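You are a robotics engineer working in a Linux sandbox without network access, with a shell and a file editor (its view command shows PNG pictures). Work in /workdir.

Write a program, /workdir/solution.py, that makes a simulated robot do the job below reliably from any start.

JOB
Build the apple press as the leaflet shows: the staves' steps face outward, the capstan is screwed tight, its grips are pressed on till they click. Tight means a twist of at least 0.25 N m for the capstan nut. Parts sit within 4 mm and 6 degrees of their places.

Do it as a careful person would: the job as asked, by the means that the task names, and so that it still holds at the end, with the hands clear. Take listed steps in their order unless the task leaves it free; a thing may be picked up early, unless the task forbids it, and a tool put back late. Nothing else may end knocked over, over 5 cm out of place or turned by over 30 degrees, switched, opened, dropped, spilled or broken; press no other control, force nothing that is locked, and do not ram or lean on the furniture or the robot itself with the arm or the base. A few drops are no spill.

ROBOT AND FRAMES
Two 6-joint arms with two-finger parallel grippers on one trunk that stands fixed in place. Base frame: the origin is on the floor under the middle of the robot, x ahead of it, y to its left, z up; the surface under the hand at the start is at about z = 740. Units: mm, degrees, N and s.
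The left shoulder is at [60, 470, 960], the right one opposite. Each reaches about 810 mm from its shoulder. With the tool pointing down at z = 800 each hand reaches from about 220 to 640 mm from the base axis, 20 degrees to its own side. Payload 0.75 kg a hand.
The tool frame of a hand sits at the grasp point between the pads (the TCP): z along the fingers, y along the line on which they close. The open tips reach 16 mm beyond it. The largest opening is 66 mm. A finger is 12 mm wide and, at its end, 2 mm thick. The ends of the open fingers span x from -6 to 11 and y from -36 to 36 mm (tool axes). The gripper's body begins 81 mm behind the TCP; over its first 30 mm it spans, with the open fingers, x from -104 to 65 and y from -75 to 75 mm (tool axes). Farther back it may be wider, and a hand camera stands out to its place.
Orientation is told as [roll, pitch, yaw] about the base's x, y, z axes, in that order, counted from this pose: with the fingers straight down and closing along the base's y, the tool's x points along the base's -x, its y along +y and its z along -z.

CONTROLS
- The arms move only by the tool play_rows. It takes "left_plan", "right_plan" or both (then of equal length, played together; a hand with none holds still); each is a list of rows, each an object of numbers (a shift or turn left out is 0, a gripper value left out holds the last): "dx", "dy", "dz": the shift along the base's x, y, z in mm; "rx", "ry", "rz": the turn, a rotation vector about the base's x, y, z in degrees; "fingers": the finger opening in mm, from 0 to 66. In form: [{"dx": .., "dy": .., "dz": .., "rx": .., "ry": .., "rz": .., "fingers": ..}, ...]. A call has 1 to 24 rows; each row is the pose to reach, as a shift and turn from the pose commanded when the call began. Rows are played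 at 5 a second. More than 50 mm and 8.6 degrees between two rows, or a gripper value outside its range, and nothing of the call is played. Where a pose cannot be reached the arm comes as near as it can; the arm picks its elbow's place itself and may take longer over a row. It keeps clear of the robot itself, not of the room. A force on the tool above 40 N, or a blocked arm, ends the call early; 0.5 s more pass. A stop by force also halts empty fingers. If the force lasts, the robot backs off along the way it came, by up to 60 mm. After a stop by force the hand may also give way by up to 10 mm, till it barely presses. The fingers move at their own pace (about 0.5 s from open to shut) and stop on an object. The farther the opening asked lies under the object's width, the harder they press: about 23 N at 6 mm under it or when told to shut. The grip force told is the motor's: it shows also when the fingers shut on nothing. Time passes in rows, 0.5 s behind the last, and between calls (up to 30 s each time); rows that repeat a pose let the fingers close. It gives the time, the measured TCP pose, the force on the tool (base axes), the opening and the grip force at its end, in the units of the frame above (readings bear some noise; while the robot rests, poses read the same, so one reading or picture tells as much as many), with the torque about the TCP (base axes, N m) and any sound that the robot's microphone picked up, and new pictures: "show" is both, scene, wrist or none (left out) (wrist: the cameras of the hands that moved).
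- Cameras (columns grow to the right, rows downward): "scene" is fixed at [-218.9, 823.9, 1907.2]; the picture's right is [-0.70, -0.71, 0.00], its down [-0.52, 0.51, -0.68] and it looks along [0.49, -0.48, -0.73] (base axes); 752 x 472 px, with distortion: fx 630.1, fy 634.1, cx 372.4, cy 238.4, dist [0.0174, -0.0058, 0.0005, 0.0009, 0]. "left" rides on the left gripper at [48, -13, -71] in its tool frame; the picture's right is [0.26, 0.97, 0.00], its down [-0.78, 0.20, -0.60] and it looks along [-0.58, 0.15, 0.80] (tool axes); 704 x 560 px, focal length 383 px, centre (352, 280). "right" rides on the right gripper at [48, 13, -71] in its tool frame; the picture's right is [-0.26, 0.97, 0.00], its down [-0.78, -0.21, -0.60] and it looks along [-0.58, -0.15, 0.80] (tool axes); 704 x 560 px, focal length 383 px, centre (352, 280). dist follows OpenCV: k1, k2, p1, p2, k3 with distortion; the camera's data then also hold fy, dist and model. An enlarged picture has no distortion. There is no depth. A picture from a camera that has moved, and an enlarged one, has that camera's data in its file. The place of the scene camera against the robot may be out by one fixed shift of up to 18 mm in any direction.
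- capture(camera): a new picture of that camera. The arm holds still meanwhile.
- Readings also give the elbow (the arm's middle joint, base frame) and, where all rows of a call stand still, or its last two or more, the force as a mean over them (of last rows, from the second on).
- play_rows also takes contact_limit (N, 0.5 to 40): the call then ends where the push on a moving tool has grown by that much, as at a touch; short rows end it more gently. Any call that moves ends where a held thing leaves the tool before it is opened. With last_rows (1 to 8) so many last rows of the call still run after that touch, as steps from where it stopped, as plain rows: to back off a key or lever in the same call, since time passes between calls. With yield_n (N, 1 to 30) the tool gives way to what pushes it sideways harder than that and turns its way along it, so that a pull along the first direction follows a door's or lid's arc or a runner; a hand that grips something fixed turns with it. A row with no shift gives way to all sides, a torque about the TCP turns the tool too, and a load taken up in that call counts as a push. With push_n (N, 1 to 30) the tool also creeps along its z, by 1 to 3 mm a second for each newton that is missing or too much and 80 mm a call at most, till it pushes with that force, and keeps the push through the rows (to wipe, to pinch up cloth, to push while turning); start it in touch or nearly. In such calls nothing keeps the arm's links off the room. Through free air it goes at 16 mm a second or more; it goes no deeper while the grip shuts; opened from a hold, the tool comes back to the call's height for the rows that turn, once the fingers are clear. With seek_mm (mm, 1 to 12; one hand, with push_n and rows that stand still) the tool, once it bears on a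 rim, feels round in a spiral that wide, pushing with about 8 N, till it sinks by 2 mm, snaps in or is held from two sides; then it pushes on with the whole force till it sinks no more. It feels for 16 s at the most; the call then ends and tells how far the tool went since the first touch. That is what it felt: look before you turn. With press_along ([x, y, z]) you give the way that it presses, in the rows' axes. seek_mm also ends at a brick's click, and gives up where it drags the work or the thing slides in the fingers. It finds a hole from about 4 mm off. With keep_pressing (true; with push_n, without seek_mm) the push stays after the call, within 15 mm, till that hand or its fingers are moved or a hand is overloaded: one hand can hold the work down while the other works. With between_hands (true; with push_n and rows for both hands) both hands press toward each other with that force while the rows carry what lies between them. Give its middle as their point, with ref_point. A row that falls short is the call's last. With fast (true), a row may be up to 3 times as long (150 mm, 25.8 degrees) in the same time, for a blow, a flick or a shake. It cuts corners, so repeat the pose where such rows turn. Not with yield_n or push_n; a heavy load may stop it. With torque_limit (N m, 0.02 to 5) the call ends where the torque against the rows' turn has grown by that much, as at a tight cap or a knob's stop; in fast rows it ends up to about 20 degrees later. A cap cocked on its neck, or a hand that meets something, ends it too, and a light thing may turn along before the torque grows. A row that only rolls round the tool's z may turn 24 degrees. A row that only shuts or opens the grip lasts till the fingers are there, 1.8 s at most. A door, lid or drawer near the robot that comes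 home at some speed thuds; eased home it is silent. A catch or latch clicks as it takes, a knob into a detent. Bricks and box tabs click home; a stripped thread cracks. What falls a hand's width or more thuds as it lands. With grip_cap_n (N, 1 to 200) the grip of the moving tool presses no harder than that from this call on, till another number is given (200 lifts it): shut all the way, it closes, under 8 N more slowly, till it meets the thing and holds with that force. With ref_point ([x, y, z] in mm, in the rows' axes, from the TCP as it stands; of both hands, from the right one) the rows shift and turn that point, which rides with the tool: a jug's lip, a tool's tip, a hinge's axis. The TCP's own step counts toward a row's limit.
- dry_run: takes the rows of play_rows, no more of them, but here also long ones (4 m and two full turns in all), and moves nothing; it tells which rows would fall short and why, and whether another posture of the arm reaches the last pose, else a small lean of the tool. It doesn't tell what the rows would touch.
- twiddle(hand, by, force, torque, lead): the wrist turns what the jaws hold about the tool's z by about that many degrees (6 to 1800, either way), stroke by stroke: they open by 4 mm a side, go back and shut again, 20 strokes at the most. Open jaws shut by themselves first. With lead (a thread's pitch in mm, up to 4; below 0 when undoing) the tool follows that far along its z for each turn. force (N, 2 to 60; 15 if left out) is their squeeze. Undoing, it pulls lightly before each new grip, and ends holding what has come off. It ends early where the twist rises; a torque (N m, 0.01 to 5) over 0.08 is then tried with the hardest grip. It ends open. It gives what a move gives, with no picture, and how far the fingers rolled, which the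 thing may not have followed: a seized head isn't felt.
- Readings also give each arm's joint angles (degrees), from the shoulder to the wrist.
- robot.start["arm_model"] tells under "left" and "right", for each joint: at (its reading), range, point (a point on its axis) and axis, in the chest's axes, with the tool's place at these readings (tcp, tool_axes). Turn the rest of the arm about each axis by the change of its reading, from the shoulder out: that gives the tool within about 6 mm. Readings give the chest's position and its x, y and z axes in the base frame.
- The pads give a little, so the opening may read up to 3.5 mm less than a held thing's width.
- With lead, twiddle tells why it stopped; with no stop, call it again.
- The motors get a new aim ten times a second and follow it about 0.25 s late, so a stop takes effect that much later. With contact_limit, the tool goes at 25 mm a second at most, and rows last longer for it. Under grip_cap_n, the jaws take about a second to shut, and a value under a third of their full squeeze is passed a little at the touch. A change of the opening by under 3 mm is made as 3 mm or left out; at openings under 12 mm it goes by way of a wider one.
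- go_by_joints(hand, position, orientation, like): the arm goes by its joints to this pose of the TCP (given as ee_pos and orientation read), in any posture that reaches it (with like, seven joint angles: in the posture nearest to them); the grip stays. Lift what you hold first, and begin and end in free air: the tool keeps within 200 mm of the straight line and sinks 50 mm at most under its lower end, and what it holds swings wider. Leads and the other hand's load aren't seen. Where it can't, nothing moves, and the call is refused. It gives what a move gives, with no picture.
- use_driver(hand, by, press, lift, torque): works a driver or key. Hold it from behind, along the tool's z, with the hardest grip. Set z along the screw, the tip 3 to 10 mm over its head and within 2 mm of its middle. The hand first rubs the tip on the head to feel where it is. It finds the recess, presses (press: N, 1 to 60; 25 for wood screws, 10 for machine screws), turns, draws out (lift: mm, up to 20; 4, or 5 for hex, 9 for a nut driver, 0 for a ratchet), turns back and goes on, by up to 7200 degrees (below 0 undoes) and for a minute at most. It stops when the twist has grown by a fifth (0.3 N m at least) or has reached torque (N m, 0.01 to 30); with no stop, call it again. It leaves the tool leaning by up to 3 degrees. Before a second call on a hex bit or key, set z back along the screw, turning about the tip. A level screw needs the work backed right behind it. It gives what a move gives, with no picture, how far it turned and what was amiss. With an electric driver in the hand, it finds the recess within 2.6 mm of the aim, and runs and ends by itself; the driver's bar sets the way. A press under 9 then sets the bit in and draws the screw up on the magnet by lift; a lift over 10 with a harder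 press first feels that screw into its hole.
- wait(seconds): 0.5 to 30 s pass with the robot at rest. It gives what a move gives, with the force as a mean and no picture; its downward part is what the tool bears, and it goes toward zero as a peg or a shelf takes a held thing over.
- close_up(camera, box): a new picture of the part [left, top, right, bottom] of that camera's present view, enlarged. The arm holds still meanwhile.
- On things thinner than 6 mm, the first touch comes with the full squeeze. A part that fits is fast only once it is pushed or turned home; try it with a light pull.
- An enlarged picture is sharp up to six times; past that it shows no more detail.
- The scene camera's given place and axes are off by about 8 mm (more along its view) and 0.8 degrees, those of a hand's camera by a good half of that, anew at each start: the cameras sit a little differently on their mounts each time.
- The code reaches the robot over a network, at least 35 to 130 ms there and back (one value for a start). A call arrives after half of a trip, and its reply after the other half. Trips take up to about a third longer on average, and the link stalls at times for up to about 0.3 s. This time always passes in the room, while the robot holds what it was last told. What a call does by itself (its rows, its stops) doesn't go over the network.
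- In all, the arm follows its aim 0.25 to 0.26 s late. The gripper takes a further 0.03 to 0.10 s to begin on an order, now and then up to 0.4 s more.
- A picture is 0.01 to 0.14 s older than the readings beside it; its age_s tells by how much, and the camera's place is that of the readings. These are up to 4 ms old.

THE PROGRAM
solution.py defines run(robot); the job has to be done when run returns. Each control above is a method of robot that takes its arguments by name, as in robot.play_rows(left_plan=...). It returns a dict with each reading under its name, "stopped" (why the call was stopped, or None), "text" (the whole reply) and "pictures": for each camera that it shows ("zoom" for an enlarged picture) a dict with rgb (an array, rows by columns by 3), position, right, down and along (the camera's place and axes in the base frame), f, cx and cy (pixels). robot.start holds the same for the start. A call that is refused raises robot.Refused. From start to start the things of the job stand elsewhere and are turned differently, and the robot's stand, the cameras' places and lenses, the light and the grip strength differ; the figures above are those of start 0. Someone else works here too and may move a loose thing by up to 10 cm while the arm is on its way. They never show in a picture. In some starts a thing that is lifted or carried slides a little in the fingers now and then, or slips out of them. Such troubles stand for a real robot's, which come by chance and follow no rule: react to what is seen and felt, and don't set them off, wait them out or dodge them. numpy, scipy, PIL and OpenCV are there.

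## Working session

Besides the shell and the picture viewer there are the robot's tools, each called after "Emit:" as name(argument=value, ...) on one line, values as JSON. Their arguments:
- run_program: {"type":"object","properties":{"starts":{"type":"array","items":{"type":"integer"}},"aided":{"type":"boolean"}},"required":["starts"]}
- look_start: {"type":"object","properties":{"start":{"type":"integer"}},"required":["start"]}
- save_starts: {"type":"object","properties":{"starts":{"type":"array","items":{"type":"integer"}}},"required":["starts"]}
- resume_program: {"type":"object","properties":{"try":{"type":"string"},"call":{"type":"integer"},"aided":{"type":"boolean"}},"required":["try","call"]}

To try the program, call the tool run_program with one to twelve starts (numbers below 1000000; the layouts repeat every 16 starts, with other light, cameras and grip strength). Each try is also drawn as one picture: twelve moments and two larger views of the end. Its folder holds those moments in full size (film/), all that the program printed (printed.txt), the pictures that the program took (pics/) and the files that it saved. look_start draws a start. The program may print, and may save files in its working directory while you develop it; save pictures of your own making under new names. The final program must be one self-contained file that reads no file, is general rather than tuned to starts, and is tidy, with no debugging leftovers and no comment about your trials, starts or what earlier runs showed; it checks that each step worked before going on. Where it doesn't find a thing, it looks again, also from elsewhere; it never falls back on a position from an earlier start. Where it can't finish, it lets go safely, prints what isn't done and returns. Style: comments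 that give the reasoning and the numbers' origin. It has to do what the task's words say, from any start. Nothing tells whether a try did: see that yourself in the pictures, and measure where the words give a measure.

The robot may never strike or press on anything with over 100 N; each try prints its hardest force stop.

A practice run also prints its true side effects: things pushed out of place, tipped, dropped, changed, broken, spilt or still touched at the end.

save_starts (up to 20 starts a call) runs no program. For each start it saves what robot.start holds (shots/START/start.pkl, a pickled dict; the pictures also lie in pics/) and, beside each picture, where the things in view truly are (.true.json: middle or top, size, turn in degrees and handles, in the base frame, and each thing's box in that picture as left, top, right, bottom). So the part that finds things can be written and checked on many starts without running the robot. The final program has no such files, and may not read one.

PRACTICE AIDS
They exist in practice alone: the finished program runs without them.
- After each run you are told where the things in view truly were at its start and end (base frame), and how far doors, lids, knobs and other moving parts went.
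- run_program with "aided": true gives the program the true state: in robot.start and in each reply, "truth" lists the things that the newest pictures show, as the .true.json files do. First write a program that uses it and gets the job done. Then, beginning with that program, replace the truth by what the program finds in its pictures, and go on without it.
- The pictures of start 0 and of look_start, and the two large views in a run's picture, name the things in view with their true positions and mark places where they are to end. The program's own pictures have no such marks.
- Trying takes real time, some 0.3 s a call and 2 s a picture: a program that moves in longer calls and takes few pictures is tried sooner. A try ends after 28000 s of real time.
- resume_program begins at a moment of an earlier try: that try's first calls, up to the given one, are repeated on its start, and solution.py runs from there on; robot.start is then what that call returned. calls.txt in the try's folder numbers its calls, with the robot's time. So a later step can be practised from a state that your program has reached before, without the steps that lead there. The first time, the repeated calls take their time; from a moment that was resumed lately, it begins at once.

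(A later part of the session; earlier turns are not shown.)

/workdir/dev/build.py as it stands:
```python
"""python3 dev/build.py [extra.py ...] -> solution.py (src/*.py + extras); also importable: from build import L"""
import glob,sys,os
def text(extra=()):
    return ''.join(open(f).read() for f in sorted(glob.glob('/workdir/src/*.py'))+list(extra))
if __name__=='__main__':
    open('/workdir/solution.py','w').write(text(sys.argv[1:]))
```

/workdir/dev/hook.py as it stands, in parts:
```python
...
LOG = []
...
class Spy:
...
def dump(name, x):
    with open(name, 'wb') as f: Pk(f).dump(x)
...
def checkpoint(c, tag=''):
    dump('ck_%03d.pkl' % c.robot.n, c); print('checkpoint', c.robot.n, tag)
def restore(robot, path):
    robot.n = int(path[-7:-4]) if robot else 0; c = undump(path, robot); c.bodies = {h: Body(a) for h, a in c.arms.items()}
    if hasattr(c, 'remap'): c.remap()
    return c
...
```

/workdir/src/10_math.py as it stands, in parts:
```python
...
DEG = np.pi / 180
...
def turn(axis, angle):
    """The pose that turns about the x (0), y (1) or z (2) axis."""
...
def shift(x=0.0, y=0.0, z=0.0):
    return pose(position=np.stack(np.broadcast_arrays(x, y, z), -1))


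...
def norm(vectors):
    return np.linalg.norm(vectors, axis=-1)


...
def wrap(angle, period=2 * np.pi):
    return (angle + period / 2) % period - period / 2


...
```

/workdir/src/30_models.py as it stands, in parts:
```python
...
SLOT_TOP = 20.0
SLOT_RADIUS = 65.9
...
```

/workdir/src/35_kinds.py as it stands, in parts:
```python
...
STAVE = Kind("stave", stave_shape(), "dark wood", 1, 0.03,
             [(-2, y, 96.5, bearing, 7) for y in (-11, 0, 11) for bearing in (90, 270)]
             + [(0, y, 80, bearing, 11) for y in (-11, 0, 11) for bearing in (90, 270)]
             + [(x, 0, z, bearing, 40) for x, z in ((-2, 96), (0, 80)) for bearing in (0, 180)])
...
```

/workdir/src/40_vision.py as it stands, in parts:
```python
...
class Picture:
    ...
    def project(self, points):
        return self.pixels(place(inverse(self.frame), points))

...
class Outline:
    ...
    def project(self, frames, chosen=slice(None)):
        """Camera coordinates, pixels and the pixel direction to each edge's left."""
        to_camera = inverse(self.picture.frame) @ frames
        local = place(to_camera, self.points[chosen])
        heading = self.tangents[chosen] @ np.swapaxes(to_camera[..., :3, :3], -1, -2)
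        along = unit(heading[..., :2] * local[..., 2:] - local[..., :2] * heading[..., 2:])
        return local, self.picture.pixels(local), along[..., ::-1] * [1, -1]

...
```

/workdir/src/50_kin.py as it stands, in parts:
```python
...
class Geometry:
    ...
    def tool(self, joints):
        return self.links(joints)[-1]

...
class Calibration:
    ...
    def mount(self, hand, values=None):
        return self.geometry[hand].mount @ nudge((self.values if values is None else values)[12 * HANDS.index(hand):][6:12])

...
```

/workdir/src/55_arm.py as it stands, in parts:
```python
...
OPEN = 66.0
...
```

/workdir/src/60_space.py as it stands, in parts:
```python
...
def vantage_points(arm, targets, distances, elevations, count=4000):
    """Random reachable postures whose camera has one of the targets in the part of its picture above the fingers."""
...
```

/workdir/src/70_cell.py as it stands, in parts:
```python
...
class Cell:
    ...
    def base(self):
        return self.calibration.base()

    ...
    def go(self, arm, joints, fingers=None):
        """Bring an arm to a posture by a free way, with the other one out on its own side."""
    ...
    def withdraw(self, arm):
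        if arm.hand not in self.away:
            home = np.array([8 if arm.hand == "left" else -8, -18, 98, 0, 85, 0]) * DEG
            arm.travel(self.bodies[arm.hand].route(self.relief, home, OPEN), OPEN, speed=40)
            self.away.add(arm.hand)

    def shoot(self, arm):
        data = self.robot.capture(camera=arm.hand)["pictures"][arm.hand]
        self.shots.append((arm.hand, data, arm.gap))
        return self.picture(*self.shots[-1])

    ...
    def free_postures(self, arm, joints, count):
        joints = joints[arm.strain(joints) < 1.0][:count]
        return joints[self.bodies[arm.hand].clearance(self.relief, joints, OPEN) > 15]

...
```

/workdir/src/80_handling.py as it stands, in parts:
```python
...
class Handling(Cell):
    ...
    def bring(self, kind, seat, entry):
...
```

View /workdir/runs/013_start0/film.png

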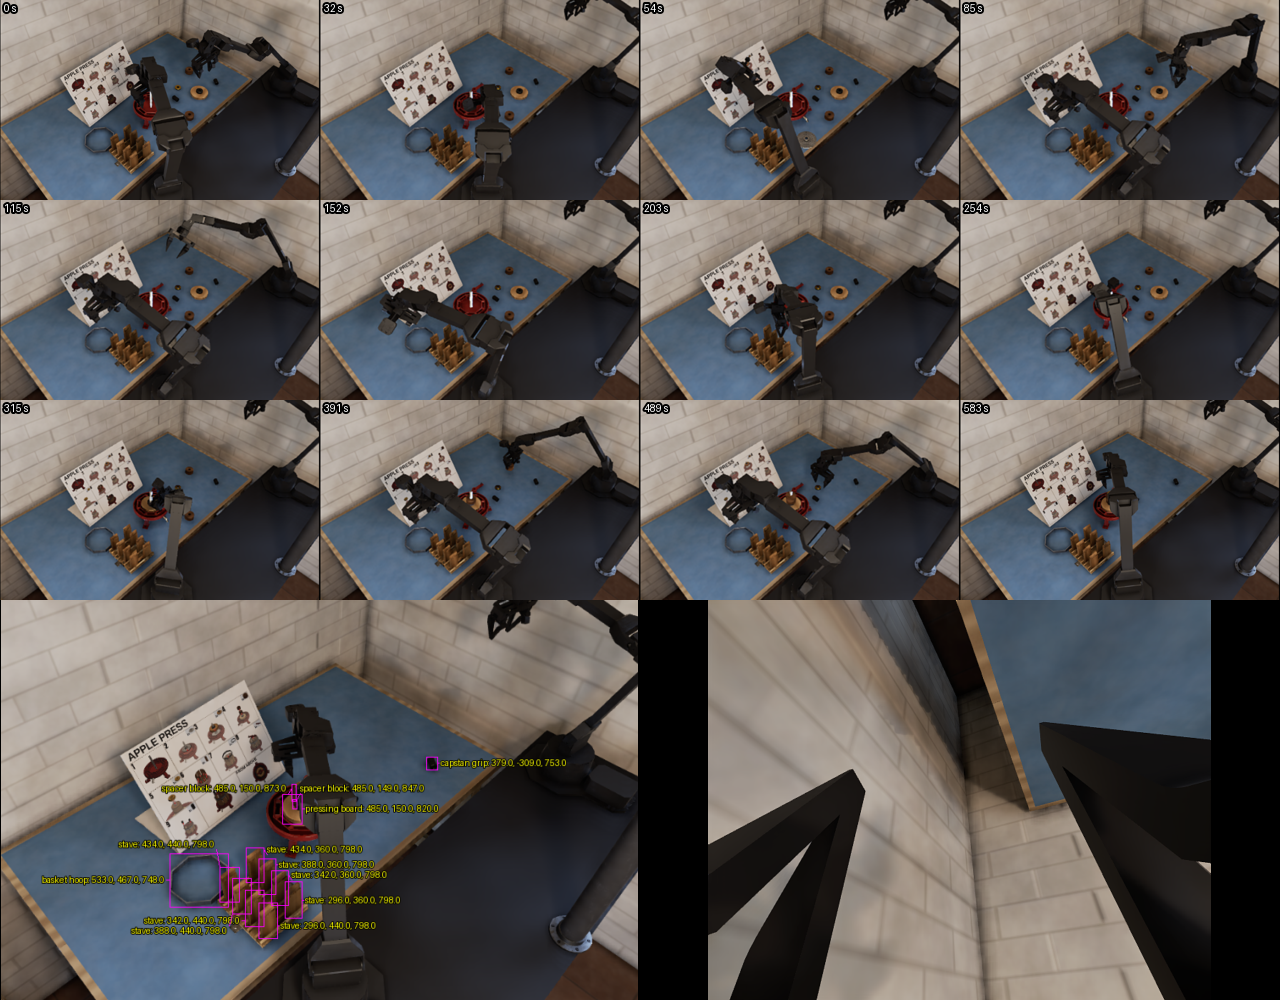

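```bash
cd /workdir; sed -i 's/home = np.array(\[8 if arm.hand == "left" else -8, -18, 98, 0, 85, 0\]) \* DEG/home = np.array([0, -18, 98, 0, 85, 0]) * DEG/' src/70_cell.py
cat >> dev/hook.py <<'E'
def zoomview(c, arm, target, dist, el, bearing, half):
    q = vantage_points(arm, target, dist, el, 20000); eye = (arm.geometry.tool(q) @ c.calibration.mount(arm.hand))[:, :3, 3] - target
    q = q[np.argsort(abs(wrap(np.arctan2(eye[:, 1], eye[:, 0]) - bearing * DEG)))]
    q = c.free_postures(arm, q, 200); c.go(arm, q[0], OPEN); p = c.shoot(arm)
    uv = p.project(target[None])[0]; h = half * p.focal / norm(p.frame[:3, 3] - target)
    bx = [max(uv[0] - h * 1.257, 0), max(uv[1] - h, 0), min(uv[0] + h * 1.257, 704), min(uv[1] + h, 560)]
    d = c.robot.close_up(camera=arm.hand, box=[int(v) for v in bx])['pictures']['zoom']; c.shots.append((arm.hand, d, arm.gap))
E
cat > dev/m4.py <<'E'
def run(robot):
    robot = Spy(robot); c = restore(robot, '/workdir/runs/013_start0/ck_212.pkl'); arm = c.arms['left']
    try:
        for el, b in ((20, 180), (30, 140), (45, 100), (25, 200)): zoomview(c, arm, c.base[:3, 3] + [0, 0, 55], (250, 300), (el - 3, el + 3), b, 100)
        checkpoint(c); c.shots = []
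        for k in (0, 4, 1, 3):
            arm = c.bring(STAVE, turn(2, k * 45 * DEG) @ shift(SLOT_RADIUS, 0, 1), SLOT_TOP - 1); c.shoot(arm)
            for t in robot.last['truth']:
                if t['name'] == 'stave' and t['centre'][2] > 820: print('   TRUE', t['centre'], t['yaw'], t['tilt'])
            c.shots = []; checkpoint(c)
    except Exception: traceback.print_exc(); checkpoint(c)
    dump('log.pkl', LOG)
E
python3 dev/build.py dev/hook.py dev/m4.py
```

```text
(no output)
```

Emit:
resume_program(try="013_start0", call=212, aided=true)

```text
start 0: the program ran to its end; ended at 801 s after 96 calls; force stops 0; side effects: none; picture: runs/014_start0/film.png
truly, at the start (base frame, mm): strainer plate middle [299.0, 220.0, 747.0], turned 135.0 degrees; pressing board middle [392.0, -161.0, 754.0], turned -76.0 degrees; spacer block middle [314.0, 22.0, 753.0], turned 87.0 degrees; spacer block middle [560.0, -266.0, 753.0], turned 31.0 degrees; thrust collar middle [512.0, -105.0, 744.0], turned 137.0 degrees; stave middle [296.0, 440.0, 798.0], turned -90.0 degrees; stave middle [296.0, 360.0, 798.0], turned -90.0 degrees; stave middle [342.0, 440.0, 798.0], turned -90.0 degrees; stave middle [342.0, 360.0, 798.0], turned -90.0 degrees; stave middle [388.0, 440.0, 798.0], turned -90.0 degrees; stave middle [388.0, 360.0, 798.0], turned -90.0 degrees; stave middle [434.0, 440.0, 798.0], turned -90.0 degrees; stave middle [434.0, 360.0, 798.0], turned -90.0 degrees; basket hoop middle [533.0, 467.0, 748.0], turned -173.0 degrees; capstan nut middle [591.0, 20.0, 757.0], turned -89.0 degrees; capstan grip middle [379.0, -309.0, 753.0], turned 144.0 degrees
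truly, at the end (base frame, mm): strainer plate middle [484.0, 149.0, 799.0], turned -17.0 degrees; pressing board middle [485.0, 150.0, 820.0], turned -17.0 degrees; spacer block middle [485.0, 149.0, 847.0], turned 26.0 degrees; spacer block middle [485.0, 150.0, 873.0], turned -150.0 degrees; thrust collar middle [486.0, 149.0, 890.0], turned -135.0 degrees; stave middle [296.0, 440.0, 798.0], turned -90.0 degrees; stave middle [296.0, 360.0, 798.0], turned -90.0 degrees; stave middle [342.0, 440.0, 798.0], turned -90.0 degrees; stave middle [342.0, 360.0, 798.0], turned -90.0 degrees; stave middle [438.0, 196.0, 844.0], turned -135.0 degrees; stave middle [531.0, 196.0, 844.0], turned 135.0 degrees; stave middle [551.0, 150.0, 844.0], turned 90.0 degrees; stave middle [419.0, 150.0, 844.0], turned -90.0 degrees; basket hoop middle [533.0, 467.0, 748.0], turned -173.0 degrees; capstan nut middle [591.0, 20.0, 757.0], turned -89.0 degrees; capstan grip middle [379.0, -309.0, 753.0], turned 144.0 degrees
checkpoint 230 
stave left final 0.8 lean 20
   seen [ 4.24  1.42  0.39 -0.04  0.09  0.25]
   at [ 0.03 -0.18 -0.83] [ 0.25 -0.19  0.79]
   gap 38.9 40 22.8
   hold 0.86 99 [-0.15 -0.54  0.36 -0.33  0.25 -0.13] [0.16 0.9  0.56 0.52 0.11 0.3 ]
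   base False [0. 0. 0.]
   over [-0.04 -0.88 24.04] 19.0
   in [ 1.08 -0.34 11.37]
   down [ 0.45 -0.4   2.58]
   TRUE [551.0, 150.0, 844.0] 90.0 0
checkpoint 252 
stave left final 0.7 lean 0
   seen [4.07 1.46 0.03 0.12 0.02 0.21]
   at [-0.04  0.26  0.1 ] [ 0.04  0.26 -0.1 ]
   gap 38.9 40 22.3
   hold 0.91 143 [ 0.4  -0.57  0.44  0.01 -0.02  0.41] [0.16 0.18 0.32 0.14 0.13 0.36]
   base True [0.04 0.19 0.05]
   over [-0.17  0.2  23.67] 19.0
   in [-1.01  0.12  9.  ]
   down [-0.59 -0.36  1.91]
   TRUE [551.0, 150.0, 844.0] 90.0 0
   TRUE [419.0, 150.0, 844.0] -90.0 0
checkpoint 269 
stave left final 0.8 lean -20
   seen [ 3.04  3.15  0.09 -0.01 -0.35  0.25]
   at [ 0.04 -0.51  0.36] [ 0.51  0.07 -0.36]
   gap 10.0 11 23.1
   hold 0.81 152 [ 1.36 -0.21  0.92 -0.07  0.63  0.22] [0.12 0.67 0.45 0.49 0.1  0.23]
   base False [0. 0. 0.]
   over [-0.02  0.04 22.88] 19.0
   in [-0.21  0.34  9.71]
   down [ 0.4  -0.45  1.64]
   TRUE [531.0, 196.0, 844.0] 135.0 0
   TRUE [551.0, 150.0, 844.0] 90.0 0
   TRUE [419.0, 150.0, 844.0] -90.0 0
checkpoint 290 
stave left final 0.9 lean 10
   seen [ 4.12  0.44  0.18  0.22 -0.27  0.35]
   at [0.11 0.1  0.6 ] [ 0.1   0.21 -0.57]
   gap 10.0 11 23.6
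   hold 0.79 94 [ 0.23 -0.06  0.66 -0.29 -0.52 -0.02] [0.24 0.32 0.57 0.27 0.16 0.33]
   base True [-0.25  0.03  0.16]
   over [ 0.06 -0.12 23.13] 19.0
   in [ 1.49  0.64 10.12]
   down [2.06 0.55 2.23]
   TRUE [438.0, 196.0, 844.0] -135.0 0
   TRUE [531.0, 196.0, 844.0] 135.0 0
   TRUE [551.0, 150.0, 844.0] 90.0 0
   TRUE [419.0, 150.0, 844.0] -90.0 0
checkpoint 308
```

```bash
cd /workdir; ls; wc -l src/* dev/*
```

```text
dev
pics
runs
shots
solution.py
src
start0
tmp
   109 src/10_math.py
   113 src/20_mesh.py
    85 src/30_models.py
    79 src/35_kinds.py
   261 src/40_vision.py
    76 src/45_search.py
   133 src/50_kin.py
   193 src/55_arm.py
   144 src/60_space.py
   260 src/70_cell.py
   201 src/80_handling.py
     9 dev/b1.py
    52 dev/b2.py
    56 dev/b3.py
     9 dev/b4.py
    37 dev/b5.py
     6 dev/build.py
    27 dev/c1.py
    18 dev/c2.py
    13 dev/c3.py
    39 dev/col0.py
    15 dev/d0.py
    13 dev/d1.py
    57 dev/e0.py
    16 dev/f1.py
    23 dev/f2.py
    56 dev/hook.py
    69 dev/k0.py
    39 dev/lib.py
    25 dev/m1.py
    29 dev/m2.py
    14 dev/m3.py
    12 dev/m4.py
    55 dev/meas.py
    13 dev/meas2.py
    27 dev/meas3.py
    19 dev/meas4.py
    10 dev/meas5.py
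    14 dev/meas6.py
    14 dev/mont.py
    36 dev/ms.py
    14 dev/n0.py
    23 dev/n1.py
    16 dev/o0.py
    13 dev/o1.py
    15 dev/p0.py
    13 dev/r0.py
     6 dev/s0.py
    14 dev/t1.py
     9 dev/t2.py
    34 dev/x0.py
  2633 total
```

```bash
cd /workdir; cat src/10_math.py src/20_mesh.py src/30_models.py src/35_kinds.py
```

```text
"""Builds the apple press with two soft arms.

The arms' readings are some degrees off, so each arm first calibrates itself on the
bolted-down press base. Parts are then found by colour and measured by fitting edge
models to pictures: on the table, again in the fingers, and once more in their place.
The base lies beyond the reach of an upright hand, so every grasp is planned, leaning
as far as reach demands and checked against a height map of the table.

Lengths are mm. Angles are radians unless written with DEG. Poses are 4x4 matrices.
"""
import copy
from collections import Counter
from functools import cached_property

import cv2
import numpy as np
from scipy.optimize import least_squares
from scipy.sparse.csgraph import dijkstra
from scipy.spatial.transform import Rotation

DEG = np.pi / 180
HANDS = ("left", "right")
UP = np.array([0.0, 0.0, 1.0])
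RANDOM = np.random.default_rng(0)


class Trouble(Exception):
    """A step didn't work; the message says what was seen or felt."""


# ---------------------------------------------------------------- poses

def pose(rotation=np.eye(3), position=(0, 0, 0)):
    """Poses from rotations and positions; like most helpers here it takes stacks too."""
    rotation, position = np.asarray(rotation), np.asarray(position)
    result = np.zeros(np.broadcast_shapes(rotation.shape[:-2], position.shape[:-1]) + (4, 4))
    result[..., :3, :3], result[..., :3, 3], result[..., 3, 3] = rotation, position, 1
    return result


def turn(axis, angle):
    """The pose that turns about the x (0), y (1) or z (2) axis."""
    i, j = (axis + 1) % 3, (axis + 2) % 3
    result = np.zeros(np.shape(angle) + (4, 4))
    result[..., axis, axis] = result[..., 3, 3] = 1
    result[..., i, i] = result[..., j, j] = np.cos(angle)
    result[..., j, i] = np.sin(angle)
    result[..., i, j] = -np.sin(angle)
    return result


def shift(x=0.0, y=0.0, z=0.0):
    return pose(position=np.stack(np.broadcast_arrays(x, y, z), -1))


def inverse(frame):
    back = np.swapaxes(frame[..., :3, :3], -1, -2)
    return pose(back, -(back @ frame[..., :3, 3:])[..., 0])


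def place(frame, points):
    """Points (n, 3) given in a frame, as seen from outside it."""
    return points @ np.swapaxes(frame[..., :3, :3], -1, -2) + frame[..., None, :3, 3]


def nudge(step):
    """The pose for a shift and a rotation vector."""
    step = np.asarray(step, float)
    return pose(Rotation.from_rotvec(step[..., 3:]).as_matrix(), step[..., :3])


def step_of(frame):
    """The shift and rotation vector of a pose: the reverse of nudge."""
    return np.concatenate([frame[..., :3, 3], Rotation.from_matrix(frame[..., :3, :3]).as_rotvec()], -1)


def norm(vectors):
    return np.linalg.norm(vectors, axis=-1)


def unit(vectors):
    return vectors / (norm(vectors)[..., None] + 1e-12)


def dot(a, b):
    return (a * b).sum(-1)


def angle_between(a, b):
    return np.arccos(np.clip(dot(unit(a), unit(b)), -1, 1))


def wrap(angle, period=2 * np.pi):
    return (angle + period / 2) % period - period / 2


def yaw_of(frame):
    return np.arctan2(frame[..., 1, 0], frame[..., 0, 0])


def spread(*sizes):
    """A covariance from standard deviations: three shifts in mm, three turns in degrees."""
    return np.diag((np.array(sizes, float) * [1, 1, 1, DEG, DEG, DEG]) ** 2)


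def respread(covariance, frame):
    """A pose's covariance in its own axes, from one given in the axes that it stands in."""
    axes = np.kron(np.eye(2), frame[:3, :3].T)
    return axes @ covariance @ axes.T


# ---------------------------------------------------------------- shapes

class Shape:
    """A surface of flat four-sided faces, with sample points along its edges.

    Each sample has its place, the edge's direction and the outward normals of the faces
    to the edge's left and right.
    """

    def __init__(self, faces, edges):
        self.faces, self.edges = faces, edges
        self.normals = face_normals(faces)
        corners = faces.reshape(-1, 3)
        self.middle = (corners.min(0) + corners.max(0)) / 2
        self.radius = norm(corners - self.middle).max()

    def __add__(self, other):
        return Shape(np.concatenate([self.faces, other.faces]), np.concatenate([self.edges, other.edges]))

    def moved(self, frame):
        edges = self.edges @ frame[:3, :3].T
        edges[:, 0] += frame[:3, 3]
        return Shape(place(frame, self.faces), edges)

    def mirrored(self):
        """The mirror image in y."""
        return Shape(self.faces[:, ::-1] * [1, -1, 1], self.edges[:, [0, 1, 3, 2]] * [1, -1, 1])

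    def around(self, count):
        """Copies at even steps round the z axis."""
        return sum((self.moved(turn(2, k * 2 * np.pi / count)) for k in range(1, count)), self)

    def without_edges(self, test=lambda points: np.ones(len(points), bool)):
        return Shape(self.faces, self.edges[~test(self.edges[:, 0])])

    def surface(self, spacing):
        """Points all over the surface and their normals, about so far apart."""
        points, normals = [], []
        for (a, b, c, d), normal in zip(self.faces, self.normals):
            u = np.linspace(0, 1, int(max(norm(b - a), norm(c - d)) / spacing) + 2)[:, None, None]
            v = np.linspace(0, 1, int(max(norm(d - a), norm(c - b)) / spacing) + 2)[None, :, None]
            points.append(((a + (b - a) * u) * (1 - v) + (d + (c - d) * u) * v).reshape(-1, 3))
            normals.append(np.tile(normal, (len(points[-1]), 1)))
        points, normals = np.concatenate(points), np.concatenate(normals)
        keep = np.unique(np.round(points / (0.7 * spacing)), axis=0, return_index=True)[1]
        return points[keep], normals[keep]

    def hides(self, eye, points, depth=0.6):
        """Which points lie behind a face, by more than depth, as seen from the eye."""
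        hidden = np.zeros(len(points), bool)
        rays, to_middle = points - eye, self.middle - eye
        along = np.clip(rays @ to_middle / dot(rays, rays), 0, 1)
        near = norm(rays * along[:, None] - to_middle) < self.radius
        if near.any():
            height = dot(self.normals, eye - self.faces[:, 0])
            corners = (self.faces[height > 0] - eye).astype(np.float32)
            rays = rays[near].astype(np.float32)
            through = rays @ self.normals[height > 0].T + height[height > 0] < -depth
            for k in range(4):
                through &= rays @ np.cross(corners[:, k], corners[:, k - 1]).T >= 0
            hidden[near] = through.any(1)
        return hidden


def face_normals(faces):
    return unit(np.cross(faces[..., 2, :] - faces[..., 0, :], faces[..., 3, :] - faces[..., 1, :]))


def loft(rings, spacing=4.0):
    """The skin over rings of corners. Rings run anticlockwise and follow each other upward."""
    rings = np.array(rings, float)
    ahead = np.roll(rings, -1, 1)
    faces = np.stack([rings[:-1], ahead[:-1], ahead[1:], rings[1:]], 2)
    normals = face_normals(faces)
    lines = [(rings[:-1], rings[1:], np.roll(normals, 1, 1), normals),
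             (rings[1:-1], ahead[1:-1], normals[1:], normals[:-1])]
    if np.allclose(rings[0], rings[-1]):
        lines.append((rings[:1], ahead[:1], normals[:1], normals[-1:]))
    edges = []
    for line in lines:
        for start, end, left, right in zip(*(np.reshape(item, (-1, 3)) for item in line)):
            length = norm(end - start)
            if length > 0.5 and left @ right < 0.9999 and norm(left) * norm(right) > 0.5:
                count = int(length / spacing + (0.3 if length < 1.6 and abs(end - start)[2] > 0.1 else 1))
                edges += [(start + (end - start) * (k + 0.5) / count, unit(end - start), left, right)
                          for k in range(count)]
    return Shape(faces[norm(normals) > 0.5], np.array(edges))


def lathe(profile, sides=32, spacing=4.0):
    """A turned shape from (radius, height) pairs. With few sides, radius is to the flats."""
    angles = (np.arange(sides) + 0.5) * 2 * np.pi / sides
    scale = 1 / np.cos(np.pi / sides)
    return loft([np.c_[r * scale * np.cos(angles), r * scale * np.sin(angles), np.full(sides, z)]
                 for r, z in profile], spacing)


def stack(levels, spacing=4.0):
    """A closed shape through level rectangles (x from, x to, y from, y to, z), lowest first."""
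    rings = [np.array([(x0, y0, z), (x1, y0, z), (x1, y1, z), (x0, y1, z)], float) for x0, x1, y0, y1, z in levels]
    return loft([np.tile(rings[0].mean(0), (4, 1))] + rings + [np.tile(rings[-1].mean(0), (4, 1))], spacing)


def box(x0, x1, y0, y1, z0, z1):
    return stack([(x0, x1, y0, y1, z0), (x0, x1, y0, y1, z1)])


def roofs(x0, x1, y0, y1, z):
    """Level rectangles, as many as the arguments hold, to stand for blocks in a height map."""
    x0, x1, y0, y1, z = np.broadcast_arrays(*np.atleast_1d(x0, x1, y0, y1, z))
    return Shape(np.array([(x0, y0, z), (x1, y0, z), (x1, y1, z), (x0, y1, z)], float).transpose(2, 0, 1), np.zeros((0, 4, 3)))


# ---------------------------------------------------------------- the things of the job
# Sizes were measured by laying these shapes over enlarged pictures. Each part's origin
# is the middle of its underside as it sits in the finished press.

BOWL_FLOOR = 50.5  # above the table
SPINDLE_TOP = 122.0  # this and the next above the bowl's floor
SLOT_TOP = 20.0
SLOT_RADIUS = 65.9
STAVE_STEP, STAVE_TOP = 89.0, 105.0
BAR_TOP, PIN_TOP, PIN_RADIUS = 17.8, 34.0, 62.0  # on the capstan nut


def disc(radius, height, bevel=0.8, bore=7.6):
    """Profile of a ring with bevelled outer edges."""
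    return [(bore, 0), (radius - bevel, 0), (radius, bevel), (radius, height - bevel),
            (radius - bevel, height), (bore, height), (bore, 0)]


def base_shape():
    """The press base, from the floor of its bowl: a rim, two eight-sided walls with the slots between, the spindle."""
    def in_corner(points):
        bearing = wrap(np.arctan2(points[:, 1], points[:, 0]), 45 * DEG)
        return (abs(np.sin(bearing)) * norm(points[:, :2]) > 17) & (abs(norm(points[:, :2]) - 69) < 9)

    bowl = lathe([(0, -8), (98.6, -8), (98.6, 17), (97.6, 18), (91.6, 18), (91.6, 0), (0, 0)], 64, 12)
    outer = lathe([(77, 0), (77, SLOT_TOP), (73.6, SLOT_TOP), (71.8, 18), (71.8, 0)], 8, 7)
    inner = lathe([(60, 0), (60, 18), (58.4, SLOT_TOP), (55.8, SLOT_TOP), (55.8, 0)], 8, 7)
    spindle = lathe([(6.9, 0), (6.9, SPINDLE_TOP - 4), (5.3, SPINDLE_TOP), (0, SPINDLE_TOP)], 32, 7)
    foot = box(60, 122, -12, 12, -BOWL_FLOOR, -38) + box(60, 97, -9, 9, -38, -8)
    spout = box(-136, -95, -7, 7, -35, 0)
    return ((bowl + outer + inner).without_edges(lambda points: in_corner(points) | (points[:, 2] < 16))
            + spindle + (foot.around(3) + spout).without_edges())


def rack_shape():
    """A plate with four grooves along y, and two tabs that bolt it down."""
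    groove = box(6.6, 13.5, -73, 73, 6, 19).around(2)
    plate = box(-85, 85, -75, 75, 0, 6) + box(-13, 13, -101, 101, 0, 5).without_edges()
    return sum((groove.moved(shift(x)) for x in (-69, -23, 23, 69)), plate)


def stave_shape():
    """A stave; its step faces along x."""
    return stack([(-5.5, outside, -20, 20, height) for outside, height in
                  ((5.5, 0), (5.5, STAVE_STEP), (1.5, STAVE_STEP), (1.5, 101), (-1.5, STAVE_TOP))], 3.0)


def nut_shape():
    """The capstan nut; its bar lies along x."""
    pin = lathe([(3.9, BAR_TOP), (3.9, PIN_TOP - 0.8), (3.1, PIN_TOP), (0, PIN_TOP)], 24, 2.0).moved(shift(PIN_RADIUS))
    bar = box(10, 73, -8.3, 8.3, 10, BAR_TOP).without_edges(lambda points: points[:, 0] < 16)
    return lathe(disc(14.7, 22, 0.5, 7.4)) + (bar + pin).around(2)


def grip_shape():
    """A grip with its hole down and its tapered, closed end up."""
    return (lathe([(4.2, 0), (11.6, 0), (12.8, 30), (12.5, 33), (7, 40), (0, 40)], 32, 2.0)
            + lathe([(0, 20), (4.2, 20), (4.2, 0), (4.6, 0)], 24))


def finger_shape():
    """The finger on the tool's +y side with the jaws shut, in tool axes."""
    return stack([(-19, 19, 8, 24, -81), (-20, 20, 7, 24, -66), (-25, 27, 5.5, 25, -59), (-24.5, 29.5, 4.5, 25, -50),
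                  (-20, 19.5, 4, 21.5, -36), (-5, 7.5, 0, 2.3, 16)])


def palm_shape(hand):
    """The rest of a hand: the jaws' rail, the motor and wrist, the camera, and the box on its back."""
    lens = box(-9, 9, -9, 9, -19, -1).moved(camera_mount(hand))
    back = box(-23, 23, -22, 22, -13, 13).moved(shift(-81, 0, -118) @ turn(1, 25 * DEG))
    return (box(-20, 20, -75, 75, -102, -79) + box(-28, 28, -28, 28, -215, -102) + lens + back
            + box(-60, -28, -20, 20, -140, -118) + box(20, 52, -18, 18, -100, -84))


def camera_mount(hand):
    """The camera's stated place: 50 mm off the tool's axis, 14.8 degrees round it, tipped in by 36.6."""
    return (turn(2, (-14.8 if hand == "left" else 14.8) * DEG) @ shift(50, 0, -71)
            @ turn(1, -36.6 * DEG) @ turn(2, 90 * DEG))


BASE, RACK = base_shape(), rack_shape()
RACK_PLACES = np.array([shift(x, y, 6) for x in (-69, -23, 23, 69) for y in (-40, 40)])
FINGERS = (finger_shape(), finger_shape().mirrored())


# ---------------------------------------------------------------- kinds of parts

TOOL_DOWN = np.diag([-1.0, 1, -1, 1])
ROUND = 24  # a round part counts as having this many like sides
MAP_STEP = 3.0
PAD = np.array([1.25, 0, 12])  # between the pads, 4 mm from their ends, in tool axes


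class Kind:
    """A kind of part: how it looks, how it may lie and where it may be pinched.

    A pinch is (x, y, z) of the point between the pads, the bearing in degrees of the line
    on which they close, counted from y, and the part's width there.
    """

    def __init__(self, name, shape, paint, sides, mass=0.0, pinches=(), lean=70, rests=(np.eye(4),)):
        self.name, self.shape, self.paint, self.sides, self.mass = name, shape, paint, sides, mass
        self.pinches, self.lean, self.rests = pinches, lean, rests
        self.likes = turn(2, np.arange(sides) * 2 * np.pi / sides)
        self.points, self.normals = shape.surface(5.0)

    @cached_property
    def grasps(self):
        """Tool poses in the part's frame, each pinch leaning by steps about its line; and the widths.

        A leaning finger bites with its lower corner, so that it reaches about 5 mm under the pinch at any lean.
        """
        leans = np.arange(-self.lean, self.lean + 1, 10) * DEG
        corner = shift(3 * np.clip(leans / (20 * DEG), -1, 1))
        frames = [shift(x, y, z) @ turn(2, bearing * DEG) @ TOOL_DOWN @ turn(1, leans) @ corner @ shift(*-PAD)
                  for x, y, z, bearing, _ in self.pinches]
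        return np.concatenate(frames), np.repeat([pinch[4] for pinch in self.pinches], len(leans))

    @cached_property
    def footprints(self):
        """Per way of lying, the height of its upper side and its pattern from above at each yaw."""
        result = []
        for rest in self.rests:
            upper = place(rest, self.points[self.normals @ rest[2, :3] > 0.5])
            period = 2 * np.pi / self.sides if rest[2, 2] > 0.9 else 2 * np.pi
            yaws = np.arange(0, period, 8 / self.shape.radius if period > 0.3 else 1)
            result.append((np.median(upper[:, 2]), [(frame, self.pattern(frame)) for frame in turn(2, yaws) @ rest]))
        return result

    def pattern(self, frame):
        """A filter that gives the mean over the part, less half the mean over a band around it."""
        half = int(self.shape.radius / MAP_STEP) + 5
        fine = np.zeros((4 * (2 * half + 1),) * 2, np.uint8)
        for face in place(frame, self.shape.faces)[..., 1::-1]:
            cv2.fillConvexPoly(fine, np.round(4 * (face / MAP_STEP + half) + 1.5).astype(np.int32), 1)
        distance = cv2.distanceTransform(1 - fine, cv2.DIST_L2, 3) * MAP_STEP / 4
        inside, band = distance == 0, (distance > 4) & (distance < 11)
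        return 16 * cv2.resize(inside / inside.sum() - 0.5 * band / band.sum(), None, fx=0.25, fy=0.25,
                               interpolation=cv2.INTER_AREA)


def lying(height, middle, tip=90):
    """A part tipped over about y, with a point of its axis at a height above the origin."""
    return shift(z=height) @ turn(1, tip * DEG) @ shift(z=-middle)


STRAINER = Kind("strainer plate", lathe([(7.6, 0), (53, 0), (53, 2), (14.2, 2)] + disc(14.2, 14, 0.4)[3:]),
                "steel", ROUND, 0.05, [(0, 0, 9.5, 0, 28.4)])
BOARD = Kind("pressing board", lathe(disc(53, 16)[:5] + [(20, 16)] + disc(20, 28)[3:]),
             "pale wood", ROUND, 0.1, [(0, 0, 23.5, 0, 40)])
SPACER = Kind("spacer block", lathe(disc(26, 26)), "dark wood", ROUND, 0.04, [(0, 0, 14, 0, 52)])
COLLAR = Kind("thrust collar", lathe(disc(19, 9)), "brass", ROUND, 0.04, [(0, 0, 7.3, 0, 38)])
STAVE = Kind("stave", stave_shape(), "dark wood", 1, 0.03,
             [(-2, y, 96.5, bearing, 7) for y in (-11, 0, 11) for bearing in (90, 270)]
             + [(0, y, 80, bearing, 11) for y in (-11, 0, 11) for bearing in (90, 270)]
             + [(x, 0, z, bearing, 40) for x, z in ((-2, 96), (0, 80)) for bearing in (0, 180)])
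HOOP = Kind("basket hoop", lathe([(69.3, 0), (72.5, 0), (72.5, 16), (69.3, 16), (68.3, 15), (68.3, 1), (69.3, 0)], 8),
            "iron", 8, 0.08, [(70.4, y, 12, bearing, 4.2) for y in (-14, 0, 14) for bearing in (90, 270)])
NUT = Kind("capstan nut", nut_shape(), "red", 2, 0.08, [(0, 0, 14, 0, 29.4)])
GRIP = Kind("capstan grip", grip_shape(), "black", ROUND, 0.015, [(0, 0, 22, 0, 25)], 110, [lying(12.4, 20, 88)])
FULL_RACK = Kind("stave rack", sum((STAVE.shape.moved(frame) for frame in RACK_PLACES), RACK), "any wood", 1)
KINDS = {kind.name: kind for kind in (STRAINER, BOARD, SPACER, COLLAR, STAVE, HOOP, NUT, GRIP, FULL_RACK)}
```

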